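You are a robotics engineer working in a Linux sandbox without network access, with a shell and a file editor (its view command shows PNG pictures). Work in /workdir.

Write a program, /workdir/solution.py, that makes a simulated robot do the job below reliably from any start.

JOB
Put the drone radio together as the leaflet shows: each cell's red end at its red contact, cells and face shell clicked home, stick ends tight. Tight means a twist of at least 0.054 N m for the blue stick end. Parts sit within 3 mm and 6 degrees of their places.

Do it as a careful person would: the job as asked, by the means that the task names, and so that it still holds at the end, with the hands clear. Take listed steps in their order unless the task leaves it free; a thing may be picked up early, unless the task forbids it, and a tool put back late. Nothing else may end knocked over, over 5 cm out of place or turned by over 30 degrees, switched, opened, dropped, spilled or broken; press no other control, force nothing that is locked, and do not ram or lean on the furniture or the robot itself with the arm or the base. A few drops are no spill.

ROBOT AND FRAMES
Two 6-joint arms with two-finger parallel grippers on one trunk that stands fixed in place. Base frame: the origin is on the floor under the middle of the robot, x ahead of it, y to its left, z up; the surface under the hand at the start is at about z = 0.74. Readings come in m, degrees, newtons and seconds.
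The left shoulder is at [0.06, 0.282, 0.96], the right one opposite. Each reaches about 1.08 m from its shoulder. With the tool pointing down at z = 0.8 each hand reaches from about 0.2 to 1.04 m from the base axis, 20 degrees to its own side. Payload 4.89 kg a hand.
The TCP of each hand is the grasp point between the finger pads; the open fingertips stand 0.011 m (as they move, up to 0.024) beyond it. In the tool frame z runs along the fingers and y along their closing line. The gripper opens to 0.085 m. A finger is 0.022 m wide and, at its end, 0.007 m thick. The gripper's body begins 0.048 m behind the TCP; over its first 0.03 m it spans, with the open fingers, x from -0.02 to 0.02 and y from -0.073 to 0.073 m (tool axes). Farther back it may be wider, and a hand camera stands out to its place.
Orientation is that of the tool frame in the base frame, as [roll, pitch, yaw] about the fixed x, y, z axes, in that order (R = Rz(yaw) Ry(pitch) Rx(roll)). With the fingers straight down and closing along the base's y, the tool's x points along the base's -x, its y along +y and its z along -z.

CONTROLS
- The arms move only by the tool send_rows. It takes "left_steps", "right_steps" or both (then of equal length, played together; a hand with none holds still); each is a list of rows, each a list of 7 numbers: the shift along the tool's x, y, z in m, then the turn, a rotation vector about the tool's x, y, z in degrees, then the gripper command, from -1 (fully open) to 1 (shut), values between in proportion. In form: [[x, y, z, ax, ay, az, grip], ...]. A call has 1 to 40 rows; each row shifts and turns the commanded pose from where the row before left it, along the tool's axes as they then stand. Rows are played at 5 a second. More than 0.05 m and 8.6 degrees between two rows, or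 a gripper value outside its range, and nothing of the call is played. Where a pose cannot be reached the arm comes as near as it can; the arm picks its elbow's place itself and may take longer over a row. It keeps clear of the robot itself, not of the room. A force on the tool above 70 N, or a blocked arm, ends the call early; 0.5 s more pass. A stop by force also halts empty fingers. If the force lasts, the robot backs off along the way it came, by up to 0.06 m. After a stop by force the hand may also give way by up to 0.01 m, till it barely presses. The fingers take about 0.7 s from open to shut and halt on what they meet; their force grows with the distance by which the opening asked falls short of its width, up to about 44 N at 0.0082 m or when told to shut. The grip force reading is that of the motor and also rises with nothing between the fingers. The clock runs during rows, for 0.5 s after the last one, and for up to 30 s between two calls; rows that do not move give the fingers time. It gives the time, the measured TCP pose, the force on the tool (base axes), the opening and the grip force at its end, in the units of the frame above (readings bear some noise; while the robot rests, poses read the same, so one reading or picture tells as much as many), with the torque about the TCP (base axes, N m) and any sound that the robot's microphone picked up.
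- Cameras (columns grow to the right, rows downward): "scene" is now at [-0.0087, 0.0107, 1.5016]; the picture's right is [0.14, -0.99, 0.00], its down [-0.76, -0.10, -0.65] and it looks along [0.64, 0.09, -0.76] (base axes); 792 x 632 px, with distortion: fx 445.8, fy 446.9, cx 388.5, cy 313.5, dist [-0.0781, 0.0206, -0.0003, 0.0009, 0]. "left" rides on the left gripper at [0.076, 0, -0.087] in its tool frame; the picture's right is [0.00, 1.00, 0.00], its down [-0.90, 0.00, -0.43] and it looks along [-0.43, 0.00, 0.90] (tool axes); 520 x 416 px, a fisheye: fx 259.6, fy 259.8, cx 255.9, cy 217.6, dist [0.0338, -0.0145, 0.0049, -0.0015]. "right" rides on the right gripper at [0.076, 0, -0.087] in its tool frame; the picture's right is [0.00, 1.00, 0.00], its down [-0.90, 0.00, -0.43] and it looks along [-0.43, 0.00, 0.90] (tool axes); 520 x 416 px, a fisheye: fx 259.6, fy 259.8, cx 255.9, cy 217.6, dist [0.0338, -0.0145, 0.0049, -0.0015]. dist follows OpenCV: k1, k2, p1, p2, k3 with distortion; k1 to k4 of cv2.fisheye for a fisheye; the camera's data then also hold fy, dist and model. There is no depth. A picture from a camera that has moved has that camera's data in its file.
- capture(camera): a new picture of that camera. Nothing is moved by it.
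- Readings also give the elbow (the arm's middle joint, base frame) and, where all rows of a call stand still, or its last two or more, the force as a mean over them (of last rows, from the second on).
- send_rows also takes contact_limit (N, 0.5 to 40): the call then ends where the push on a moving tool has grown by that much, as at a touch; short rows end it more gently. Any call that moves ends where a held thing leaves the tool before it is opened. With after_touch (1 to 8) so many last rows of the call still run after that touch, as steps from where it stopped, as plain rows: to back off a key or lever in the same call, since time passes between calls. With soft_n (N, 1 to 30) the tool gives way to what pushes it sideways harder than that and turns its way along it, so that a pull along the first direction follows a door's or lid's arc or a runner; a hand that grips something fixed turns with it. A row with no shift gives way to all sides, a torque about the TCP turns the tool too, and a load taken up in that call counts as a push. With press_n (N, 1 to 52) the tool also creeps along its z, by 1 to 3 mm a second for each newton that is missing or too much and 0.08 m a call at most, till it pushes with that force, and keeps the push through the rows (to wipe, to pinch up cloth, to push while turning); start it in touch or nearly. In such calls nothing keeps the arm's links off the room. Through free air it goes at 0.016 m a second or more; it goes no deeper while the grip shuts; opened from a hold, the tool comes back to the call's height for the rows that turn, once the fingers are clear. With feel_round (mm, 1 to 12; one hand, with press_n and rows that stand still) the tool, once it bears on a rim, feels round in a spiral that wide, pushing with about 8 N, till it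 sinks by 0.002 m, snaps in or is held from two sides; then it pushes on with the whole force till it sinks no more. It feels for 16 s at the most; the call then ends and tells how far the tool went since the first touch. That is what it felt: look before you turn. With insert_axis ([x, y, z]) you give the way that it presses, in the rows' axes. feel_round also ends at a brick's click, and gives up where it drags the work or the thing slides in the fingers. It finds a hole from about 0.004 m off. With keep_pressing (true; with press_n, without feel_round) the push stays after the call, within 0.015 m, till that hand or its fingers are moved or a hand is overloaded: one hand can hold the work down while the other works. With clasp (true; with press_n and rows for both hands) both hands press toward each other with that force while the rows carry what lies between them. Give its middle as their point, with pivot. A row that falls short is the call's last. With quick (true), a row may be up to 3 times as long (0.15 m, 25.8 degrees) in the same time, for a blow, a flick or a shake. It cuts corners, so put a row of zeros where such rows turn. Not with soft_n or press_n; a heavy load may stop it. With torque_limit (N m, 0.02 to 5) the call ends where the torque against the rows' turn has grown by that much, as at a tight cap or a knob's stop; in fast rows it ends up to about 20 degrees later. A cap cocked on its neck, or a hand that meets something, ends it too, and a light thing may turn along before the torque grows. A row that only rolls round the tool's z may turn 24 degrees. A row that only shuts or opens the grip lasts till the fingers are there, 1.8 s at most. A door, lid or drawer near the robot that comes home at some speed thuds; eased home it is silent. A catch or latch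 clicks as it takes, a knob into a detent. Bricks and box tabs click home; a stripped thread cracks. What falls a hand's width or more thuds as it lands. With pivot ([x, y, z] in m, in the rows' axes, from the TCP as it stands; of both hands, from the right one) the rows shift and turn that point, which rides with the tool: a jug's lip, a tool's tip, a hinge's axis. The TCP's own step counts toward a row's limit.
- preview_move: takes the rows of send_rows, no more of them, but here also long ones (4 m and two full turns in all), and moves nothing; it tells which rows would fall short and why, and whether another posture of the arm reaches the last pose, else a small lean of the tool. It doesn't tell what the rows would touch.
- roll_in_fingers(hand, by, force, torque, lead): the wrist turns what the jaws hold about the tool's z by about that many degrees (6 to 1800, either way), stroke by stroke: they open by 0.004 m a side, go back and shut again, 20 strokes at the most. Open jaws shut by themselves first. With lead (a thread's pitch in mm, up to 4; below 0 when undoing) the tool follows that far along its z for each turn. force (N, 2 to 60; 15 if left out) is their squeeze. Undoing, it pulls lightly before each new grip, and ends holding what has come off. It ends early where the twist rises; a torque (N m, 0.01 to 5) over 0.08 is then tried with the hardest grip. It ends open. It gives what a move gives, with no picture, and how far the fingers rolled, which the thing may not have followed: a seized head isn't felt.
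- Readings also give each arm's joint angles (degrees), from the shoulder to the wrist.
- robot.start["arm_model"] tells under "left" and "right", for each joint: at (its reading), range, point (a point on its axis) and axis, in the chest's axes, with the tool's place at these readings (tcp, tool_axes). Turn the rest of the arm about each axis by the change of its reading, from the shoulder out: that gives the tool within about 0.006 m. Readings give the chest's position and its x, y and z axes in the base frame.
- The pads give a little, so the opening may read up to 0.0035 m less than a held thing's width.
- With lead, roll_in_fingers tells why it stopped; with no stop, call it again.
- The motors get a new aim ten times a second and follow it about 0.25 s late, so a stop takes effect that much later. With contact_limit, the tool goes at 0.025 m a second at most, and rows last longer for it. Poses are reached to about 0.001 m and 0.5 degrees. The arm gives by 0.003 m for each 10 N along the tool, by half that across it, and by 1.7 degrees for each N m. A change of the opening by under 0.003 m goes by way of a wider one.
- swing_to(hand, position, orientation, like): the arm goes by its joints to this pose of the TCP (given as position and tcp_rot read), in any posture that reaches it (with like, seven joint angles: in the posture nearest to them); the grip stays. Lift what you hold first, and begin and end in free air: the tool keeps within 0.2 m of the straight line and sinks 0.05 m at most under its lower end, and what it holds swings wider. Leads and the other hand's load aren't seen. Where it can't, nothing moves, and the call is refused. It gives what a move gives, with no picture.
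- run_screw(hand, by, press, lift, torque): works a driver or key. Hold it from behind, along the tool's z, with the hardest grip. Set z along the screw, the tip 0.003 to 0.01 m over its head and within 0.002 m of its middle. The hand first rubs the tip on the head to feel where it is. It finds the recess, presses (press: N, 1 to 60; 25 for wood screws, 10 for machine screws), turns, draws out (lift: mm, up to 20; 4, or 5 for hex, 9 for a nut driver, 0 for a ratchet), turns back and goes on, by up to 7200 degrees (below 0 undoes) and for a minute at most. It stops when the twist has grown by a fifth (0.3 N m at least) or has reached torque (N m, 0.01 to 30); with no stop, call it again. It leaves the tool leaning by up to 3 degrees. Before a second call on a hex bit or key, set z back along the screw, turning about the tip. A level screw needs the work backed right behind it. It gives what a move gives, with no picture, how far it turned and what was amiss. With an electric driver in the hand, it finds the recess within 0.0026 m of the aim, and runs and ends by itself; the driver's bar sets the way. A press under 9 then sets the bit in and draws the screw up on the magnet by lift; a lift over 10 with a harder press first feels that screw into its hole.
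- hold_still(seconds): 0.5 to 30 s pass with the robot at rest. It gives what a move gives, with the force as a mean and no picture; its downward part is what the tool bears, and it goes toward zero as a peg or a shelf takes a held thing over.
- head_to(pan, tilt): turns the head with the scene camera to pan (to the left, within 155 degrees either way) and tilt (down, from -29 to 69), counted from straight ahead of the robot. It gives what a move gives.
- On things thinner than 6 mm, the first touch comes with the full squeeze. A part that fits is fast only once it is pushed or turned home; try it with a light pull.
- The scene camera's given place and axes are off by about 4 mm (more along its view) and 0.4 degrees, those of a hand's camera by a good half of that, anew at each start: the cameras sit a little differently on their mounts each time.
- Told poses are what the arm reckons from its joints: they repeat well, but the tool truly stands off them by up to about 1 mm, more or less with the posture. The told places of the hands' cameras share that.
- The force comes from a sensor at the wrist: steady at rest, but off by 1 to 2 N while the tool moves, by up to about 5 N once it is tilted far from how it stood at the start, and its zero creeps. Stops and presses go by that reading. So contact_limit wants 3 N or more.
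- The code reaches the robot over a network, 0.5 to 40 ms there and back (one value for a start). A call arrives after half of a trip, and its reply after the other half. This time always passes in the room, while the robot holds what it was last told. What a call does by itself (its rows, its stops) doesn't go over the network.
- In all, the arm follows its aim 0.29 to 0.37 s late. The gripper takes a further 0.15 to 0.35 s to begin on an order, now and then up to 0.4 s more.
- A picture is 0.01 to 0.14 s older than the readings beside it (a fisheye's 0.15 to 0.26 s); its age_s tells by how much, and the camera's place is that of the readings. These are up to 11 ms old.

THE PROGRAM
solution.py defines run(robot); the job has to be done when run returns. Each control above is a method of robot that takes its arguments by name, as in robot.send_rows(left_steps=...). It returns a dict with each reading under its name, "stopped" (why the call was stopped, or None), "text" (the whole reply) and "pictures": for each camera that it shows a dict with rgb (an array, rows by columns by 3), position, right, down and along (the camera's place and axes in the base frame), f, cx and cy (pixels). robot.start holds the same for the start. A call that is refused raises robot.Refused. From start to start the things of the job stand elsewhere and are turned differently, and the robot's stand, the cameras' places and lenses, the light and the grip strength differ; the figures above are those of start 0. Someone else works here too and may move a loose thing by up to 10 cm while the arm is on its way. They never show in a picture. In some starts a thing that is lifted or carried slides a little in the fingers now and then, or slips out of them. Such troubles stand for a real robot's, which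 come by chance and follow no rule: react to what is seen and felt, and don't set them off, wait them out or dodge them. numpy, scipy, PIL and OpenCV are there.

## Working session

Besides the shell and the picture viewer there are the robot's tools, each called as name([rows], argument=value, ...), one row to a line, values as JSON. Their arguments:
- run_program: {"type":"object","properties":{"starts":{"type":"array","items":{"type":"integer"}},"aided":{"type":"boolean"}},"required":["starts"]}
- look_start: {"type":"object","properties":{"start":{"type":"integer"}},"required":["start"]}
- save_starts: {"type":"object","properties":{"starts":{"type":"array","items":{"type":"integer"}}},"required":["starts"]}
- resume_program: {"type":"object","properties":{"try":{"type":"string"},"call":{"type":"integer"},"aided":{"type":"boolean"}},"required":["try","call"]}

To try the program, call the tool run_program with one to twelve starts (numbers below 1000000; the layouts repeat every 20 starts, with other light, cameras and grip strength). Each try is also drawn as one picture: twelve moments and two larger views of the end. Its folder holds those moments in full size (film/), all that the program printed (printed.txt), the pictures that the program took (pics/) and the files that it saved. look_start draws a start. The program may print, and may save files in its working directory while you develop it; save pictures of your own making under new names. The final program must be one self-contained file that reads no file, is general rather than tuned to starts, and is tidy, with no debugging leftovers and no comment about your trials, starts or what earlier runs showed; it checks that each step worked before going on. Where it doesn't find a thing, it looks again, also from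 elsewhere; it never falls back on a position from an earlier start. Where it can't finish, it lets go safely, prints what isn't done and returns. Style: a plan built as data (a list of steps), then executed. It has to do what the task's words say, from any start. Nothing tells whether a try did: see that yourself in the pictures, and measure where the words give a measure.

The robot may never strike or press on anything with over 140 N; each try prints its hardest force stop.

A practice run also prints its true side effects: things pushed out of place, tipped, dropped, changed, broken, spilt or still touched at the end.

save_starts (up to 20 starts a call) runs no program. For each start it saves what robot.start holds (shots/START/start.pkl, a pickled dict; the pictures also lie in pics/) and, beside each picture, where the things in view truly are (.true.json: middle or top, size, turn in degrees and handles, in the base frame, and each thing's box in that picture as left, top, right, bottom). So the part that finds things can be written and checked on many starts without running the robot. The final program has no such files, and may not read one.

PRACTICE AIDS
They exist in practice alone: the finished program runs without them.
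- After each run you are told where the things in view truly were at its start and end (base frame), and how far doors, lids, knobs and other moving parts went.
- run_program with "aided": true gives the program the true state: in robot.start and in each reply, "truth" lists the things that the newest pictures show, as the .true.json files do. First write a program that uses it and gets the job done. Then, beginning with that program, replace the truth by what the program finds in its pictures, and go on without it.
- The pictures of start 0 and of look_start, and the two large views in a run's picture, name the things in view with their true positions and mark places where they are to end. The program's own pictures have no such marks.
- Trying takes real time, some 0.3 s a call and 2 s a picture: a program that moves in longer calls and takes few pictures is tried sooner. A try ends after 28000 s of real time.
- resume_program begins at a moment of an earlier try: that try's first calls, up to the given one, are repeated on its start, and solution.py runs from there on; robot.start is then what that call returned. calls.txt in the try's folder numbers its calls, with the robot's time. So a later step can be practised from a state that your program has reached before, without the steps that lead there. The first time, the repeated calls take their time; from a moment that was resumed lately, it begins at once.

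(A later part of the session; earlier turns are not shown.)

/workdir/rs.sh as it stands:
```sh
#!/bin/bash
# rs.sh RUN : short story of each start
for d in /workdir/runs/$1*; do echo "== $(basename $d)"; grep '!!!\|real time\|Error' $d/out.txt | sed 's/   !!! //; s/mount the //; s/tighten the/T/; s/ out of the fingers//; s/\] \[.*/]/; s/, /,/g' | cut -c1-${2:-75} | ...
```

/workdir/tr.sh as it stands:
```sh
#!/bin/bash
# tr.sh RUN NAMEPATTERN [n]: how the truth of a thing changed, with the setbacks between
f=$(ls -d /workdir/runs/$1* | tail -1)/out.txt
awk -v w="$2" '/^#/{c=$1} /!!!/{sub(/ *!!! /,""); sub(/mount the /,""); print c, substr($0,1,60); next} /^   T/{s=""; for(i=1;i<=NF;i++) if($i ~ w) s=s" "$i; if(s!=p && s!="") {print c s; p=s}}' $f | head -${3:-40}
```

run_program(starts=[229,230,231,240,241,242,243,244,246,251,254,257], aided=true)

```text
start 229: the program ran to its end; ended at 710 s after 298 calls; force stops 0; side effects: none; picture: runs/030_start229/film.png
truly, at the start (base frame, m): radio back shell middle [0.617, 0.132, 0.751], turned -101.0 degrees; stick gimbal middle [0.623, -0.135, 0.762], turned -160.0 degrees; stick gimbal middle [0.721, -0.018, 0.762], turned 99.0 degrees; lithium cell middle [0.449, 0.224, 0.751], turned 41.0 degrees; lithium cell middle [0.467, -0.001, 0.749], turned -151.0 degrees; radio face shell middle [0.601, 0.395, 0.757], turned 123.0 degrees; blue stick end middle [0.629, 0.005, 0.749], turned 174.0 degrees; blue stick end middle [0.668, -0.076, 0.749], turned 21.0 degrees; red plug middle [0.57, -0.172, 0.746], turned 180.0 degrees; blue plug middle [0.515, -0.217, 0.746], turned 180.0 degrees; green plug middle [0.46, -0.18, 0.746], turned 180.0 degrees; yellow plug middle [0.625, -0.23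, 0.746], turned 180.0 degrees; peg block middle [0.62, -0.035, 0.747], turned -90.0 degrees; cell rest middle [0.485, 0.18, 0.749], turned -90.0 degrees; radio leaflet middle [0.907, 0.104, 0.873], turned -90.0 degrees
truly, at the end (base frame, m): radio back shell middle [0.62, 0.171, 0.751], turned -93.0 degrees; stick gimbal middle [0.629, 0.123, 0.766], turned 177.0 degrees; stick gimbal middle [0.634, 0.219, 0.766], turned 85.0 degrees; radio face shell middle [0.609, 0.172, 0.771], turned -93.0 degrees; blue stick end middle [0.629, 0.123, 0.79], turned 173.0 degrees; blue stick end middle [0.634, 0.219, 0.79], turned 36.0 degrees; purple spacer middle [0.538, 0.611, 0.763], turned -90.0 degrees; brass thumb nut middle [0.538, 0.659, 0.753], turned -90.0 degrees; purple spacer middle [0.588, 0.611, 0.763], turned -90.0 degrees; brass thumb nut middle [0.588, 0.659, 0.753], turned -90.0 degrees; purple spacer middle [0.638, 0.611, 0.763], turned -90.0 degrees; orange motor arm middle [0.533, 0.774, 0.757], turned -90.0 degrees

start 230: the program ran to its end; ended at 725 s after 296 calls; force stops 0; side effects: none; picture: runs/030_start230/film.png
truly, at the start (base frame, m): radio back shell middle [0.667, 0.069, 0.751], turned -90.0 degrees; stick gimbal middle [0.676, -0.079, 0.762], turned -18.0 degrees; stick gimbal middle [0.429, 0.095, 0.762], turned -23.0 degrees; lithium cell middle [0.543, 0.074, 0.752], turned 18.0 degrees; lithium cell middle [0.441, -0.007, 0.749], turned -75.0 degrees; radio face shell middle [0.532, 0.279, 0.757], turned -151.0 degrees; blue stick end middle [0.51, -0.124, 0.749], turned 41.0 degrees; blue stick end middle [0.664, -0.239, 0.749], turned 149.0 degrees; purple spacer middle [0.588, 0.511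, 0.763], turned -90.0 degrees; purple spacer middle [0.638, 0.511, 0.763], turned -90.0 degrees; purple spacer middle [0.538, 0.511, 0.763], turned -90.0 degrees; yellow plug middle [0.625, -0.33, 0.746], turned -180.0 degrees; purple spacer middle [0.688, 0.511, 0.763], turned -90.0 degrees; red plug middle [0.57, -0.272, 0.746], turned -180.0 degrees; peg board middle [0.638, 0.535, 0.747], turned -90.0 degrees; brass thumb nut middle [0.588, 0.559, 0.753], turned -90.0 degrees
truly, at the end (base frame, m): radio back shell middle [0.669, 0.069, 0.751], turned -89.0 degrees; stick gimbal middle [0.68, 0.117, 0.766], turned -1.0 degrees; stick gimbal middle [0.681, 0.021, 0.766], turned 0.0 degrees; radio face shell middle [0.658, 0.069, 0.771], turned -89.0 degrees; blue stick end middle [0.681, 0.021, 0.79], turned 45.0 degrees; blue stick end middle [0.68, 0.117, 0.79], turned 153.0 degrees; purple spacer middle [0.538, 0.511, 0.763], turned -90.0 degrees; brass thumb nut middle [0.538, 0.559, 0.753], turned -90.0 degrees; purple spacer middle [0.588, 0.511, 0.763], turned -90.0 degrees; orange motor arm middle [0.533, 0.674, 0.757], turned -90.0 degrees; brass thumb nut middle [0.588, 0.559, 0.753], turned -90.0 degrees; blue plug middle [0.515, -0.317, 0.746], turned -180.0 degrees; green plug middle [0.46, -0.28, 0.746], turned -180.0 degrees; purple spacer middle [0.638, 0.511, 0.763], turned -90.0 degrees; silver motor arm middle [0.598, 0.674, 0.757], turned -90.0 degrees; brass thumb nut middle [0.638, 0.559, 0.753], turned -90.0 degrees

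start 231: the program ran to its end; ended at 682 s after 254 calls; force stops 0; side effects: none; picture: runs/030_start231/film.png
truly, at the start (base frame, m): radio back shell middle [0.722, 0.121, 0.751], turned 8.0 degrees; stick gimbal middle [0.57, -0.138, 0.762], turned -85.0 degrees; stick gimbal middle [0.694, -0.16, 0.762], turned -153.0 degrees; lithium cell middle [0.536, 0.292, 0.749], turned -71.0 degrees; lithium cell middle [0.583, 0.181, 0.749], turned 86.0 degrees; radio face shell middle [0.71, 0.364, 0.757], turned 115.0 degrees; blue stick end middle [0.723, -0.007, 0.749], turned -154.0 degrees; blue stick end middle [0.792, -0.027, 0.749], turned -88.0 degrees; yellow plug middle [0.675, -0.28, 0.746], turned 180.0 degrees; red plug middle [0.62, -0.222, 0.746], turned 180.0 degrees; blue plug middle [0.565, -0.267, 0.746], turned 180.0 degrees; green plug middle [0.51, -0.23, 0.746], turned 180.0 degrees; peg block middle [0.67, -0.085, 0.747], turned -90.0 degrees; cell rest middle [0.535, 0.13, 0.749], turned -90.0 degrees; purple spacer middle [0.638, 0.561, 0.763], turned -90.0 degrees; purple spacer middle [0.588, 0.561, 0.763], turned -90.0 degrees
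truly, at the end (base frame, m): radio back shell middle [0.724, 0.115, 0.751], turned 11.0 degrees; stick gimbal middle [0.675, 0.117, 0.766], turned -80.0 degrees; stick gimbal middle [0.769, 0.135, 0.766], turned -170.0 degrees; radio face shell middle [0.726, 0.104, 0.771], turned 10.0 degrees; blue stick end middle [0.769, 0.135, 0.79], turned -157.0 degrees; blue stick end middle [0.675, 0.117, 0.79], turned -89.0 degrees; purple spacer middle [0.588, 0.561, 0.763], turned -90.0 degrees; brass thumb nut middle [0.588, 0.609, 0.753], turned -90.0 degrees; purple spacer middle [0.638, 0.561, 0.763], turned -90.0 degrees; orange motor arm middle [0.583, 0.724, 0.757], turned -90.0 degrees; brass thumb nut middle [0.638, 0.609, 0.753], turned -90.0 degrees

start 240: the program ran to its end; ended at 759 s after 308 calls; force stops 0; side effects: none; picture: runs/030_start240/film.png
truly, at the start (base frame, m): radio back shell middle [0.662, 0.094, 0.751], turned -177.0 degrees; stick gimbal middle [0.682, -0.222, 0.762], turned 78.0 degrees; stick gimbal middle [0.704, -0.019, 0.762], turned -87.0 degrees; lithium cell middle [0.517, 0.072, 0.757], turned 82.0 degrees; lithium cell middle [0.596, -0.033, 0.749], turned -73.0 degrees; radio face shell middle [0.624, 0.272, 0.757], turned -5.0 degrees; blue stick end middle [0.664, -0.077, 0.749], turned -37.0 degrees; blue stick end middle [0.742, -0.082, 0.749], turned -132.0 degrees; cell rest middle [0.509, 0.021, 0.749], turned -98.0 degrees; red plug middle [0.62, -0.272, 0.746], turned 180.0 degrees; peg block middle [0.67, -0.135, 0.747], turned -90.0 degrees; green plug middle [0.51, -0.28, 0.746], turned 180.0 degrees; blue plug middle [0.565, -0.317, 0.746], turned 180.0 degrees; yellow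 plug middle [0.675, -0.33, 0.746], turned 180.0 degrees; purple spacer middle [0.588, 0.511, 0.763], turned -90.0 degrees; radio leaflet middle [0.882, 0.013, 0.873], turned -95.0 degrees
truly, at the end (base frame, m): radio back shell middle [0.664, 0.094, 0.751], turned 180.0 degrees; stick gimbal middle [0.712, 0.083, 0.766], turned 89.0 degrees; stick gimbal middle [0.616, 0.083, 0.766], turned -91.0 degrees; radio face shell middle [0.664, 0.105, 0.771], turned 180.0 degrees; blue stick end middle [0.616, 0.083, 0.79], turned -33.0 degrees; blue stick end middle [0.712, 0.083, 0.79], turned -127.0 degrees; purple spacer middle [0.588, 0.511, 0.763], turned -90.0 degrees; brass thumb nut middle [0.588, 0.559, 0.753], turned -90.0 degrees; orange motor arm middle [0.583, 0.674, 0.757], turned -90.0 degrees; purple spacer middle [0.638, 0.511, 0.763], turned -90.0 degrees; brass thumb nut middle [0.638, 0.559, 0.753], turned -90.0 degrees; green plug middle [0.51, -0.28, 0.746], turned 180.0 degrees; blue plug middle [0.565, -0.317, 0.746], turned 180.0 degrees

start 241: the program ran to its end; ended at 653 s after 252 calls; force stops 0; side effects: none; picture: runs/030_start241/film.png
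truly, at the start (base frame, m): radio back shell middle [0.617, 0.103, 0.751], turned -93.0 degrees; stick gimbal middle [0.452, -0.012, 0.762], turned 36.0 degrees; stick gimbal middle [0.58, -0.025, 0.762], turned 177.0 degrees; lithium cell middle [0.419, 0.191, 0.749], turned 88.0 degrees; lithium cell middle [0.435, 0.073, 0.751], turned -170.0 degrees; radio face shell middle [0.59, 0.363, 0.757], turned 148.0 degrees; blue stick end middle [0.735, 0.158, 0.749], turned -25.0 degrees; blue stick end middle [0.689, -0.105, 0.749], turned 179.0 degrees; red plug middle [0.57, -0.222, 0.746], turned 180.0 degrees; blue plug middle [0.515, -0.267, 0.746], turned 180.0 degrees; green plug middle [0.46, -0.23, 0.746], turned 180.0 degrees; purple spacer middle [0.538, 0.561, 0.763], turned -90.0 degrees; yellow plug middle [0.625, -0.28, 0.746], turned 180.0 degrees; purple spacer middle [0.588, 0.561, 0.763], turned -90.0 degrees; peg block middle [0.62, -0.085, 0.747], turned -90.0 degrees; purple spacer middle [0.638, 0.561, 0.763], turned -90.0 degrees
truly, at the end (base frame, m): radio back shell middle [0.617, 0.1, 0.751], turned -94.0 degrees; stick gimbal middle [0.625, 0.051, 0.766], turned -5.0 degrees; stick gimbal middle [0.631, 0.147, 0.766], turned 175.0 degrees; radio face shell middle [0.606, 0.101, 0.771], turned -94.0 degrees; blue stick end middle [0.625, 0.051, 0.79], turned -24.0 degrees; blue stick end middle [0.631, 0.147, 0.79], turned 174.0 degrees; purple spacer middle [0.538, 0.561, 0.763], turned -90.0 degrees; brass thumb nut middle [0.538, 0.609, 0.753], turned -90.0 degrees; purple spacer middle [0.588, 0.561, 0.763], turned -90.0 degrees; brass thumb nut middle [0.588, 0.609, 0.753], turned -90.0 degrees; orange motor arm middle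 [0.533, 0.724, 0.757], turned -90.0 degrees; purple spacer middle [0.638, 0.561, 0.763], turned -90.0 degrees; brass thumb nut middle [0.638, 0.609, 0.753], turned -90.0 degrees; peg board middle [0.638, 0.585, 0.747], turned -90.0 degrees; silver motor arm middle [0.598, 0.724, 0.757], turned -90.0 degrees

start 242: the program ran to its end; ended at 733 s after 286 calls; force stops 0; side effects: none; picture: runs/030_start242/film.png
truly, at the start (base frame, m): radio back shell middle [0.668, 0.097, 0.751], turned -104.0 degrees; stick gimbal middle [0.517, -0.169, 0.762], turned 140.0 degrees; stick gimbal middle [0.54, -0.022, 0.762], turned 74.0 degrees; lithium cell middle [0.495, 0.238, 0.751], turned 177.0 degrees; lithium cell middle [0.478, -0.013, 0.749], turned 87.0 degrees; radio face shell middle [0.631, 0.301, 0.757], turned -2.0 degrees; blue stick end middle [0.607, -0.213, 0.749], turned 62.0 degrees; blue stick end middle [0.782, -0.136, 0.749], turned 36.0 degrees; blue plug middle [0.515, -0.267, 0.746], turned 180.0 degrees; red plug middle [0.57, -0.222, 0.746], turned 180.0 degrees; yellow plug middle [0.625, -0.28, 0.746], turned 180.0 degrees; green plug middle [0.46, -0.23, 0.746], turned 180.0 degrees; cell rest middle [0.475, 0.178, 0.749], turned -71.0 degrees; radio leaflet middle [0.893, 0.152, 0.873], turned -96.0 degrees; peg block middle [0.62, -0.085, 0.747], turned -90.0 degrees; purple spacer middle [0.638, 0.561, 0.763], turned -90.0 degrees
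truly, at the end (base frame, m): radio back shell middle [0.669, 0.102, 0.751], turned -105.0 degrees; stick gimbal middle [0.668, 0.052, 0.766], turned 164.0 degrees; stick gimbal middle [0.693, 0.145, 0.766], turned 74.0 degrees; radio face shell middle [0.659, 0.105, 0.771], turned -106.0 degrees; blue stick end middle [0.693, 0.145, 0.79], turned 61.0 degrees; blue stick end middle [0.668, 0.052, 0.79], turned 38.0 degrees; purple spacer middle [0.538, 0.561, 0.763], turned -90.0 degrees; brass thumb nut middle [0.538, 0.609, 0.753], turned -90.0 degrees; purple spacer middle [0.588, 0.561, 0.763], turned -90.0 degrees; brass thumb nut middle [0.588, 0.609, 0.753], turned -90.0 degrees; orange motor arm middle [0.533, 0.724, 0.757], turned -90.0 degrees; purple spacer middle [0.638, 0.561, 0.763], turned -90.0 degrees; brass thumb nut middle [0.638, 0.609, 0.753], turned -90.0 degrees; peg board middle [0.638, 0.585, 0.747], turned -90.0 degrees; silver motor arm middle [0.598, 0.724, 0.757], turned -90.0 degrees

start 243: the program ran to its end; ended at 748 s after 309 calls; force stops 0; side effects: none; picture: runs/030_start243/film.png
truly, at the start (base frame, m): radio back shell middle [0.701, 0.036, 0.751], turned -65.0 degrees; stick gimbal middle [0.557, -0.154, 0.762], turned -48.0 degrees; stick gimbal middle [0.863, -0.214, 0.762], turned 35.0 degrees; lithium cell middle [0.53, 0.243, 0.749], turned 16.0 degrees; lithium cell middle [0.509, -0.026, 0.751], turned -14.0 degrees; radio face shell middle [0.716, 0.283, 0.757], turned -73.0 degrees; blue stick end middle [0.669, -0.137, 0.749], turned 3.0 degrees; blue stick end middle [0.735, -0.121, 0.749], turned -105.0 degrees; red plug middle [0.62, -0.322, 0.746], turned -180.0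 degrees; blue plug middle [0.565, -0.367, 0.746], turned -180.0 degrees; yellow plug middle [0.675, -0.38, 0.746], turned -180.0 degrees; green plug middle [0.51, -0.33, 0.746], turned -180.0 degrees; peg block middle [0.67, -0.185, 0.747], turned -90.0 degrees; cell rest middle [0.536, 0.019, 0.749], turned -86.0 degrees; purple spacer middle [0.588, 0.461, 0.763], turned -90.0 degrees; purple spacer middle [0.638, 0.461, 0.763], turned -90.0 degrees
truly, at the end (base frame, m): radio back shell middle [0.702, 0.034, 0.751], turned -66.0 degrees; stick gimbal middle [0.692, 0.082, 0.766], turned -67.0 degrees; stick gimbal middle [0.732, -0.005, 0.766], turned 23.0 degrees; radio face shell middle [0.692, 0.029, 0.771], turned -66.0 degrees; blue stick end middle [0.692, 0.082, 0.79], turned 3.0 degrees; blue stick end middle [0.732, -0.005, 0.79], turned -107.0 degrees; purple spacer middle [0.588, 0.461, 0.763], turned -90.0 degrees; brass thumb nut middle [0.588, 0.509, 0.753], turned -90.0 degrees; orange motor arm middle [0.583, 0.624, 0.757], turned -90.0 degrees; green plug middle [0.51, -0.33, 0.746], turned -180.0 degrees; blue plug middle [0.565, -0.367, 0.746], turned -180.0 degrees; purple spacer middle [0.638, 0.461, 0.763], turned -90.0 degrees; brass thumb nut middle [0.638, 0.509, 0.753], turned -90.0 degrees; silver motor arm middle [0.648, 0.624, 0.757], turned -90.0 degrees

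start 244: the program ran to its end; ended at 768 s after 322 calls; force stops 0; side effects: none; picture: runs/030_start244/film.png
truly, at the start (base frame, m): radio back shell middle [0.723, 0.15, 0.751], turned -67.0 degrees; stick gimbal middle [0.588, 0.033, 0.762], turned -93.0 degrees; stick gimbal middle [0.726, -0.14, 0.762], turned 170.0 degrees; lithium cell middle [0.522, 0.398, 0.749], turned -94.0 degrees; lithium cell middle [0.512, 0.125, 0.751], turned -7.0 degrees; radio face shell middle [0.667, 0.379, 0.757], turned -118.0 degrees; blue stick end middle [0.537, -0.071, 0.749], turned -32.0 degrees; blue stick end middle [0.707, -0.01, 0.749], turned -124.0 degrees; cell rest middle [0.563, 0.171, 0.749], turned -108.0 degrees; green plug middle [0.51, -0.18, 0.746], turned 180.0 degrees; blue plug middle [0.565, -0.217, 0.746], turned 180.0 degrees; red plug middle [0.62, -0.172, 0.746], turned 180.0 degrees; yellow plug middle [0.675, -0.23, 0.746], turned 180.0 degrees; peg block middle [0.67, -0.035, 0.747], turned -90.0 degrees; radio leaflet middle [0.969, 0.193, 0.873], turned -85.0 degrees
truly, at the end (base frame, m): radio back shell middle [0.717, 0.149, 0.751], turned -69.0 degrees; stick gimbal middle [0.71, 0.198, 0.766], turned -70.0 degrees; stick gimbal middle [0.745, 0.109, 0.766], turned -160.0 degrees; radio face shell middle [0.707, 0.146, 0.771], turned -68.0 degrees; blue stick end middle [0.71, 0.198, 0.79], turned -25.0 degrees; blue stick end middle [0.745, 0.109, 0.79], turned 138.0 degrees; purple spacer middle [0.588, 0.611, 0.763], turned -90.0 degrees; brass thumb nut middle [0.588, 0.659, 0.753], turned -90.0 degrees; purple spacer middle [0.638, 0.611, 0.763], turned -90.0 degrees

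start 246: the program ran to its end; ended at 641 s after 251 calls; force stops 0; side effects: none; picture: runs/030_start246/film.png
truly, at the start (base frame, m): radio back shell middle [0.729, 0.092, 0.751], turned 8.0 degrees; stick gimbal middle [0.547, -0.089, 0.762], turned -13.0 degrees; stick gimbal middle [0.759, -0.032, 0.762], turned -179.0 degrees; lithium cell middle [0.561, 0.2, 0.749], turned -48.0 degrees; lithium cell middle [0.548, -0.008, 0.757], turned -90.0 degrees; radio face shell middle [0.748, 0.368, 0.757], turned 76.0 degrees; blue stick end middle [0.647, -0.058, 0.749], turned -101.0 degrees; blue stick end middle [0.617, -0.136, 0.749], turned -79.0 degrees; blue plug middle [0.615, -0.317, 0.746], turned 180.0 degrees; green plug middle [0.56, -0.28, 0.746], turned 180.0 degrees; red plug middle [0.67, -0.272, 0.746], turned 180.0 degrees; yellow plug middle [0.725, -0.33, 0.746], turned 180.0 degrees; cell rest middle [0.547, 0.044, 0.749], turned -90.0 degrees; peg block middle [0.72, -0.135, 0.747], turned -90.0 degrees; purple spacer middle [0.638, 0.511, 0.763], turned -90.0 degrees; purple spacer middle [0.688, 0.511, 0.763], turned -90.0 degrees
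truly, at the end (base frame, m): radio back shell middle [0.732, 0.092, 0.751], turned 8.0 degrees; stick gimbal middle [0.683, 0.096, 0.766], turned 7.0 degrees; stick gimbal middle [0.778, 0.11, 0.766], turned -172.0 degrees; radio face shell middle [0.734, 0.081, 0.771], turned 8.0 degrees; blue stick end middle [0.778, 0.11, 0.79], turned -106.0 degrees; blue stick end middle [0.683, 0.096, 0.79], turned -82.0 degrees; purple spacer middle [0.638, 0.511, 0.763], turned -90.0 degrees; brass thumb nut middle [0.638, 0.559, 0.753], turned -90.0 degrees

start 251: the program ran to its end; ended at 655 s after 259 calls; force stops 0; side effects: none; picture: runs/030_start251/film.png
truly, at the start (base frame, m): radio back shell middle [0.722, 0.121, 0.751], turned 8.0 degrees; stick gimbal middle [0.57, -0.138, 0.762], turned -85.0 degrees; stick gimbal middle [0.694, -0.16, 0.762], turned -153.0 degrees; lithium cell middle [0.536, 0.292, 0.749], turned -71.0 degrees; lithium cell middle [0.583, 0.181, 0.749], turned 86.0 degrees; radio face shell middle [0.71, 0.364, 0.757], turned 115.0 degrees; blue stick end middle [0.723, -0.007, 0.749], turned -154.0 degrees; blue stick end middle [0.792, -0.027, 0.749], turned -88.0 degrees; blue plug middle [0.565, -0.267, 0.746], turned 180.0 degrees; green plug middle [0.51, -0.23, 0.746], turned 180.0 degrees; red plug middle [0.62, -0.222, 0.746], turned 180.0 degrees; yellow plug middle [0.675, -0.28, 0.746], turned 180.0 degrees; peg block middle [0.67, -0.085, 0.747], turned -90.0 degrees; purple spacer middle [0.638, 0.561, 0.763], turned -90.0 degrees; purple spacer middle [0.688, 0.561, 0.763], turned -90.0 degrees; purple spacer middle [0.588, 0.561, 0.763], turned -90.0 degrees
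truly, at the end (base frame, m): radio back shell middle [0.726, 0.119, 0.751], turned 7.0 degrees; stick gimbal middle [0.677, 0.124, 0.766], turned -84.0 degrees; stick gimbal middle [0.772, 0.136, 0.766], turned -174.0 degrees; radio face shell middle [0.727, 0.108, 0.771], turned 8.0 degrees; blue stick end middle [0.772, 0.136, 0.79], turned -161.0 degrees; blue stick end middle [0.677, 0.124, 0.79], turned -90.0 degrees; purple spacer middle [0.588, 0.561, 0.763], turned -90.0 degrees; brass thumb nut middle [0.588, 0.609, 0.753], turned -90.0 degrees; purple spacer middle [0.638, 0.561, 0.763], turned -90.0 degrees; orange motor arm middle [0.583, 0.724, 0.757], turned -90.0 degrees; brass thumb nut middle [0.638, 0.609, 0.753], turned -90.0 degrees

start 254: the program ran to its end; ended at 1618 s after 754 calls; force stops 0; side effects: gs blue lead a was pushed out of place; picture: runs/030_start254/film.png
truly, at the start (base frame, m): radio back shell middle [0.589, 0.148, 0.751], turned -90.0 degrees; stick gimbal middle [0.433, 0.018, 0.762], turned -57.0 degrees; stick gimbal middle [0.474, 0.359, 0.762], turned -109.0 degrees; lithium cell middle [0.468, 0.242, 0.752], turned 161.0 degrees; lithium cell middle [0.367, 0.102, 0.749], turned 77.0 degrees; radio face shell middle [0.597, 0.356, 0.757], turned -96.0 degrees; blue stick end middle [0.462, -0.054, 0.749], turned -144.0 degrees; blue stick end middle [0.658, -0.014, 0.749], turned 164.0 degrees; peg block middle [0.57, -0.035, 0.747], turned -90.0 degrees; red plug middle [0.52, -0.172, 0.746], turned 180.0 degrees; yellow plug middle [0.575, -0.23, 0.746], turned 180.0 degrees; blue plug middle [0.465, -0.217, 0.746], turned 180.0 degrees; green plug middle [0.41, -0.18,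 0.746], turned 180.0 degrees; cell rest middle [0.44, 0.188, 0.749], turned -92.0 degrees; radio leaflet middle [0.784, 0.164, 0.873], turned -89.0 degrees; purple spacer middle [0.488, 0.611, 0.763], turned -90.0 degrees
truly, at the end (base frame, m): radio back shell middle [0.589, 0.148, 0.751], turned -90.0 degrees; stick gimbal middle [0.601, 0.099, 0.766], turned -91.0 degrees; stick gimbal middle [0.601, 0.195, 0.766], turned -90.0 degrees; radio face shell middle [0.579, 0.148, 0.771], turned -90.0 degrees; blue stick end middle [0.601, 0.099, 0.79], turned -144.0 degrees; purple spacer middle [0.488, 0.611, 0.763], turned -90.0 degrees; purple spacer middle [0.538, 0.611, 0.763], turned -90.0 degrees; brass thumb nut middle [0.538, 0.659, 0.753], turned -90.0 degrees; purple spacer middle [0.588, 0.611, 0.763], turned -90.0 degrees; blue plug middle [0.507, 0.308, 0.746], turned -30.0 degrees; brass thumb nut middle [0.588, 0.659, 0.753], turned -90.0 degrees; peg board middle [0.588, 0.635, 0.747], turned -90.0 degrees; purple spacer middle [0.638, 0.611, 0.763], turned -90.0 degrees; silver motor arm middle [0.548, 0.774, 0.757], turned -90.0 degrees

start 257: the program ran to its end; ended at 651 s after 252 calls; force stops 0; side effects: none; picture: runs/030_start257/film.png
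truly, at the start (base frame, m): radio back shell middle [0.63, 0.142, 0.751], turned -135.0 degrees; stick gimbal middle [0.746, -0.109, 0.762], turned 50.0 degrees; stick gimbal middle [0.526, -0.14, 0.762], turned 113.0 degrees; lithium cell middle [0.46, 0.281, 0.749], turned -129.0 degrees; lithium cell middle [0.472, 0.059, 0.757], turned -85.0 degrees; radio face shell middle [0.615, 0.34, 0.757], turned 4.0 degrees; blue stick end middle [0.607, -0.006, 0.749], turned 125.0 degrees; blue stick end middle [0.703, -0.018, 0.749], turned 143.0 degrees; yellow plug middle [0.625, -0.28, 0.746], turned 180.0 degrees; red plug middle [0.57, -0.222, 0.746], turned 180.0 degrees; blue plug middle [0.515, -0.267, 0.746], turned 180.0 degrees; green plug middle [0.46, -0.23, 0.746], turned 180.0 degrees; purple spacer middle [0.688, 0.561, 0.763], turned -90.0 degrees; purple spacer middle [0.638, 0.561, 0.763], turned -90.0 degrees; peg block middle [0.62, -0.085, 0.747], turned -90.0 degrees; purple spacer middle [0.588, 0.561, 0.763], turned -90.0 degrees
truly, at the end (base frame, m): radio back shell middle [0.631, 0.137, 0.751], turned -135.0 degrees; stick gimbal middle [0.672, 0.163, 0.766], turned 44.0 degrees; stick gimbal middle [0.605, 0.095, 0.766], turned 44.0 degrees; radio face shell middle [0.623, 0.144, 0.771], turned -135.0 degrees; blue stick end middle [0.605, 0.095, 0.79], turned 129.0 degrees; blue stick end middle [0.672, 0.163, 0.79], turned 146.0 degrees; purple spacer middle [0.538, 0.561, 0.763], turned -90.0 degrees; brass thumb nut middle [0.538, 0.609, 0.753], turned -90.0 degrees; purple spacer middle [0.588, 0.561, 0.763], turned -90.0 degrees; brass thumb nut middle [0.588, 0.609, 0.753], turned -90.0 degrees; orange motor arm middle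 [0.533, 0.724, 0.757], turned -90.0 degrees; purple spacer middle [0.638, 0.561, 0.763], turned -90.0 degrees; brass thumb nut middle [0.638, 0.609, 0.753], turned -90.0 degrees; peg board middle [0.638, 0.585, 0.747], turned -90.0 degrees
```

```bash
cd /workdir && ./rs.sh 030_start254 200 && ./tr.sh 030_start254 'end' 20
```

```text
== 030_start254
right cell: the cell slipped|face shell: the face shell slipped|right stick end: the stick end slipped|right stick end: the stick end is not where it was|5 left stick end: the stick end has to be taken afresh|left stick end: the stick end is not where it was|7 left stick end: the stick end has to be taken afresh|left stick end: it is not home|4 left stick end: the stick end has to be taken afresh|left stick end: the stick end is not where it was|left stick end: no loose stick end is in sight|Not done: left stick end,T left stick end|real time 1891 cpu 207|
#3 end[462,-54,749]y-144t0 end[658,-14,749]y164t0
#37 right cell: the cell slipped out of the fingers
#147 face shell: the face shell slipped out of the fingers
#192 right stick end: the stick end slipped out of the fingers
#197 end[462,-54,749]y-144t0 end[81,164,53]y-126t86
#207 right stick end: the stick end is not where it was
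#239 end[601,99,815]y-144t1 end[81,164,53]y-126t86
#241 end[602,99,803]y-144t1 end[81,164,53]y-126t86
#248 end[601,99,793]y-144t0 end[81,164,53]y-126t86
#280 end[601,100,790]y-144t0 end[81,164,53]y-126t86
#298 left stick end: the stick end has to be taken afresh
#327 left stick end: the stick end has to be taken afresh
#352 left stick end: the stick end has to be taken afresh
#376 left stick end: the stick end has to be taken afresh
#401 left stick end: the stick end has to be taken afresh
#419 left stick end: the stick end is not where it was
#455 left stick end: the stick end has to be taken afresh
#474 left stick end: the stick end has to be taken afresh
#499 left stick end: the stick end has to be taken afresh
#525 left stick end: the stick end has to be taken afresh
```

```bash
cd /workdir && wc -l src/*.py && ls runs/030_start254 && ls runs/030_start254/pics | wc -l
```

```text
   91 src/a_geom.py
  219 src/b_models.py
  338 src/c_vision.py
  216 src/d_kinds.py
  174 src/e_hand.py
  240 src/f_bench.py
  392 src/g_job.py
   81 src/z_dev.py
 1751 total
calls.txt
film
film.png
log.pkl
out.txt
pics
printed.txt
solution.py
476
```

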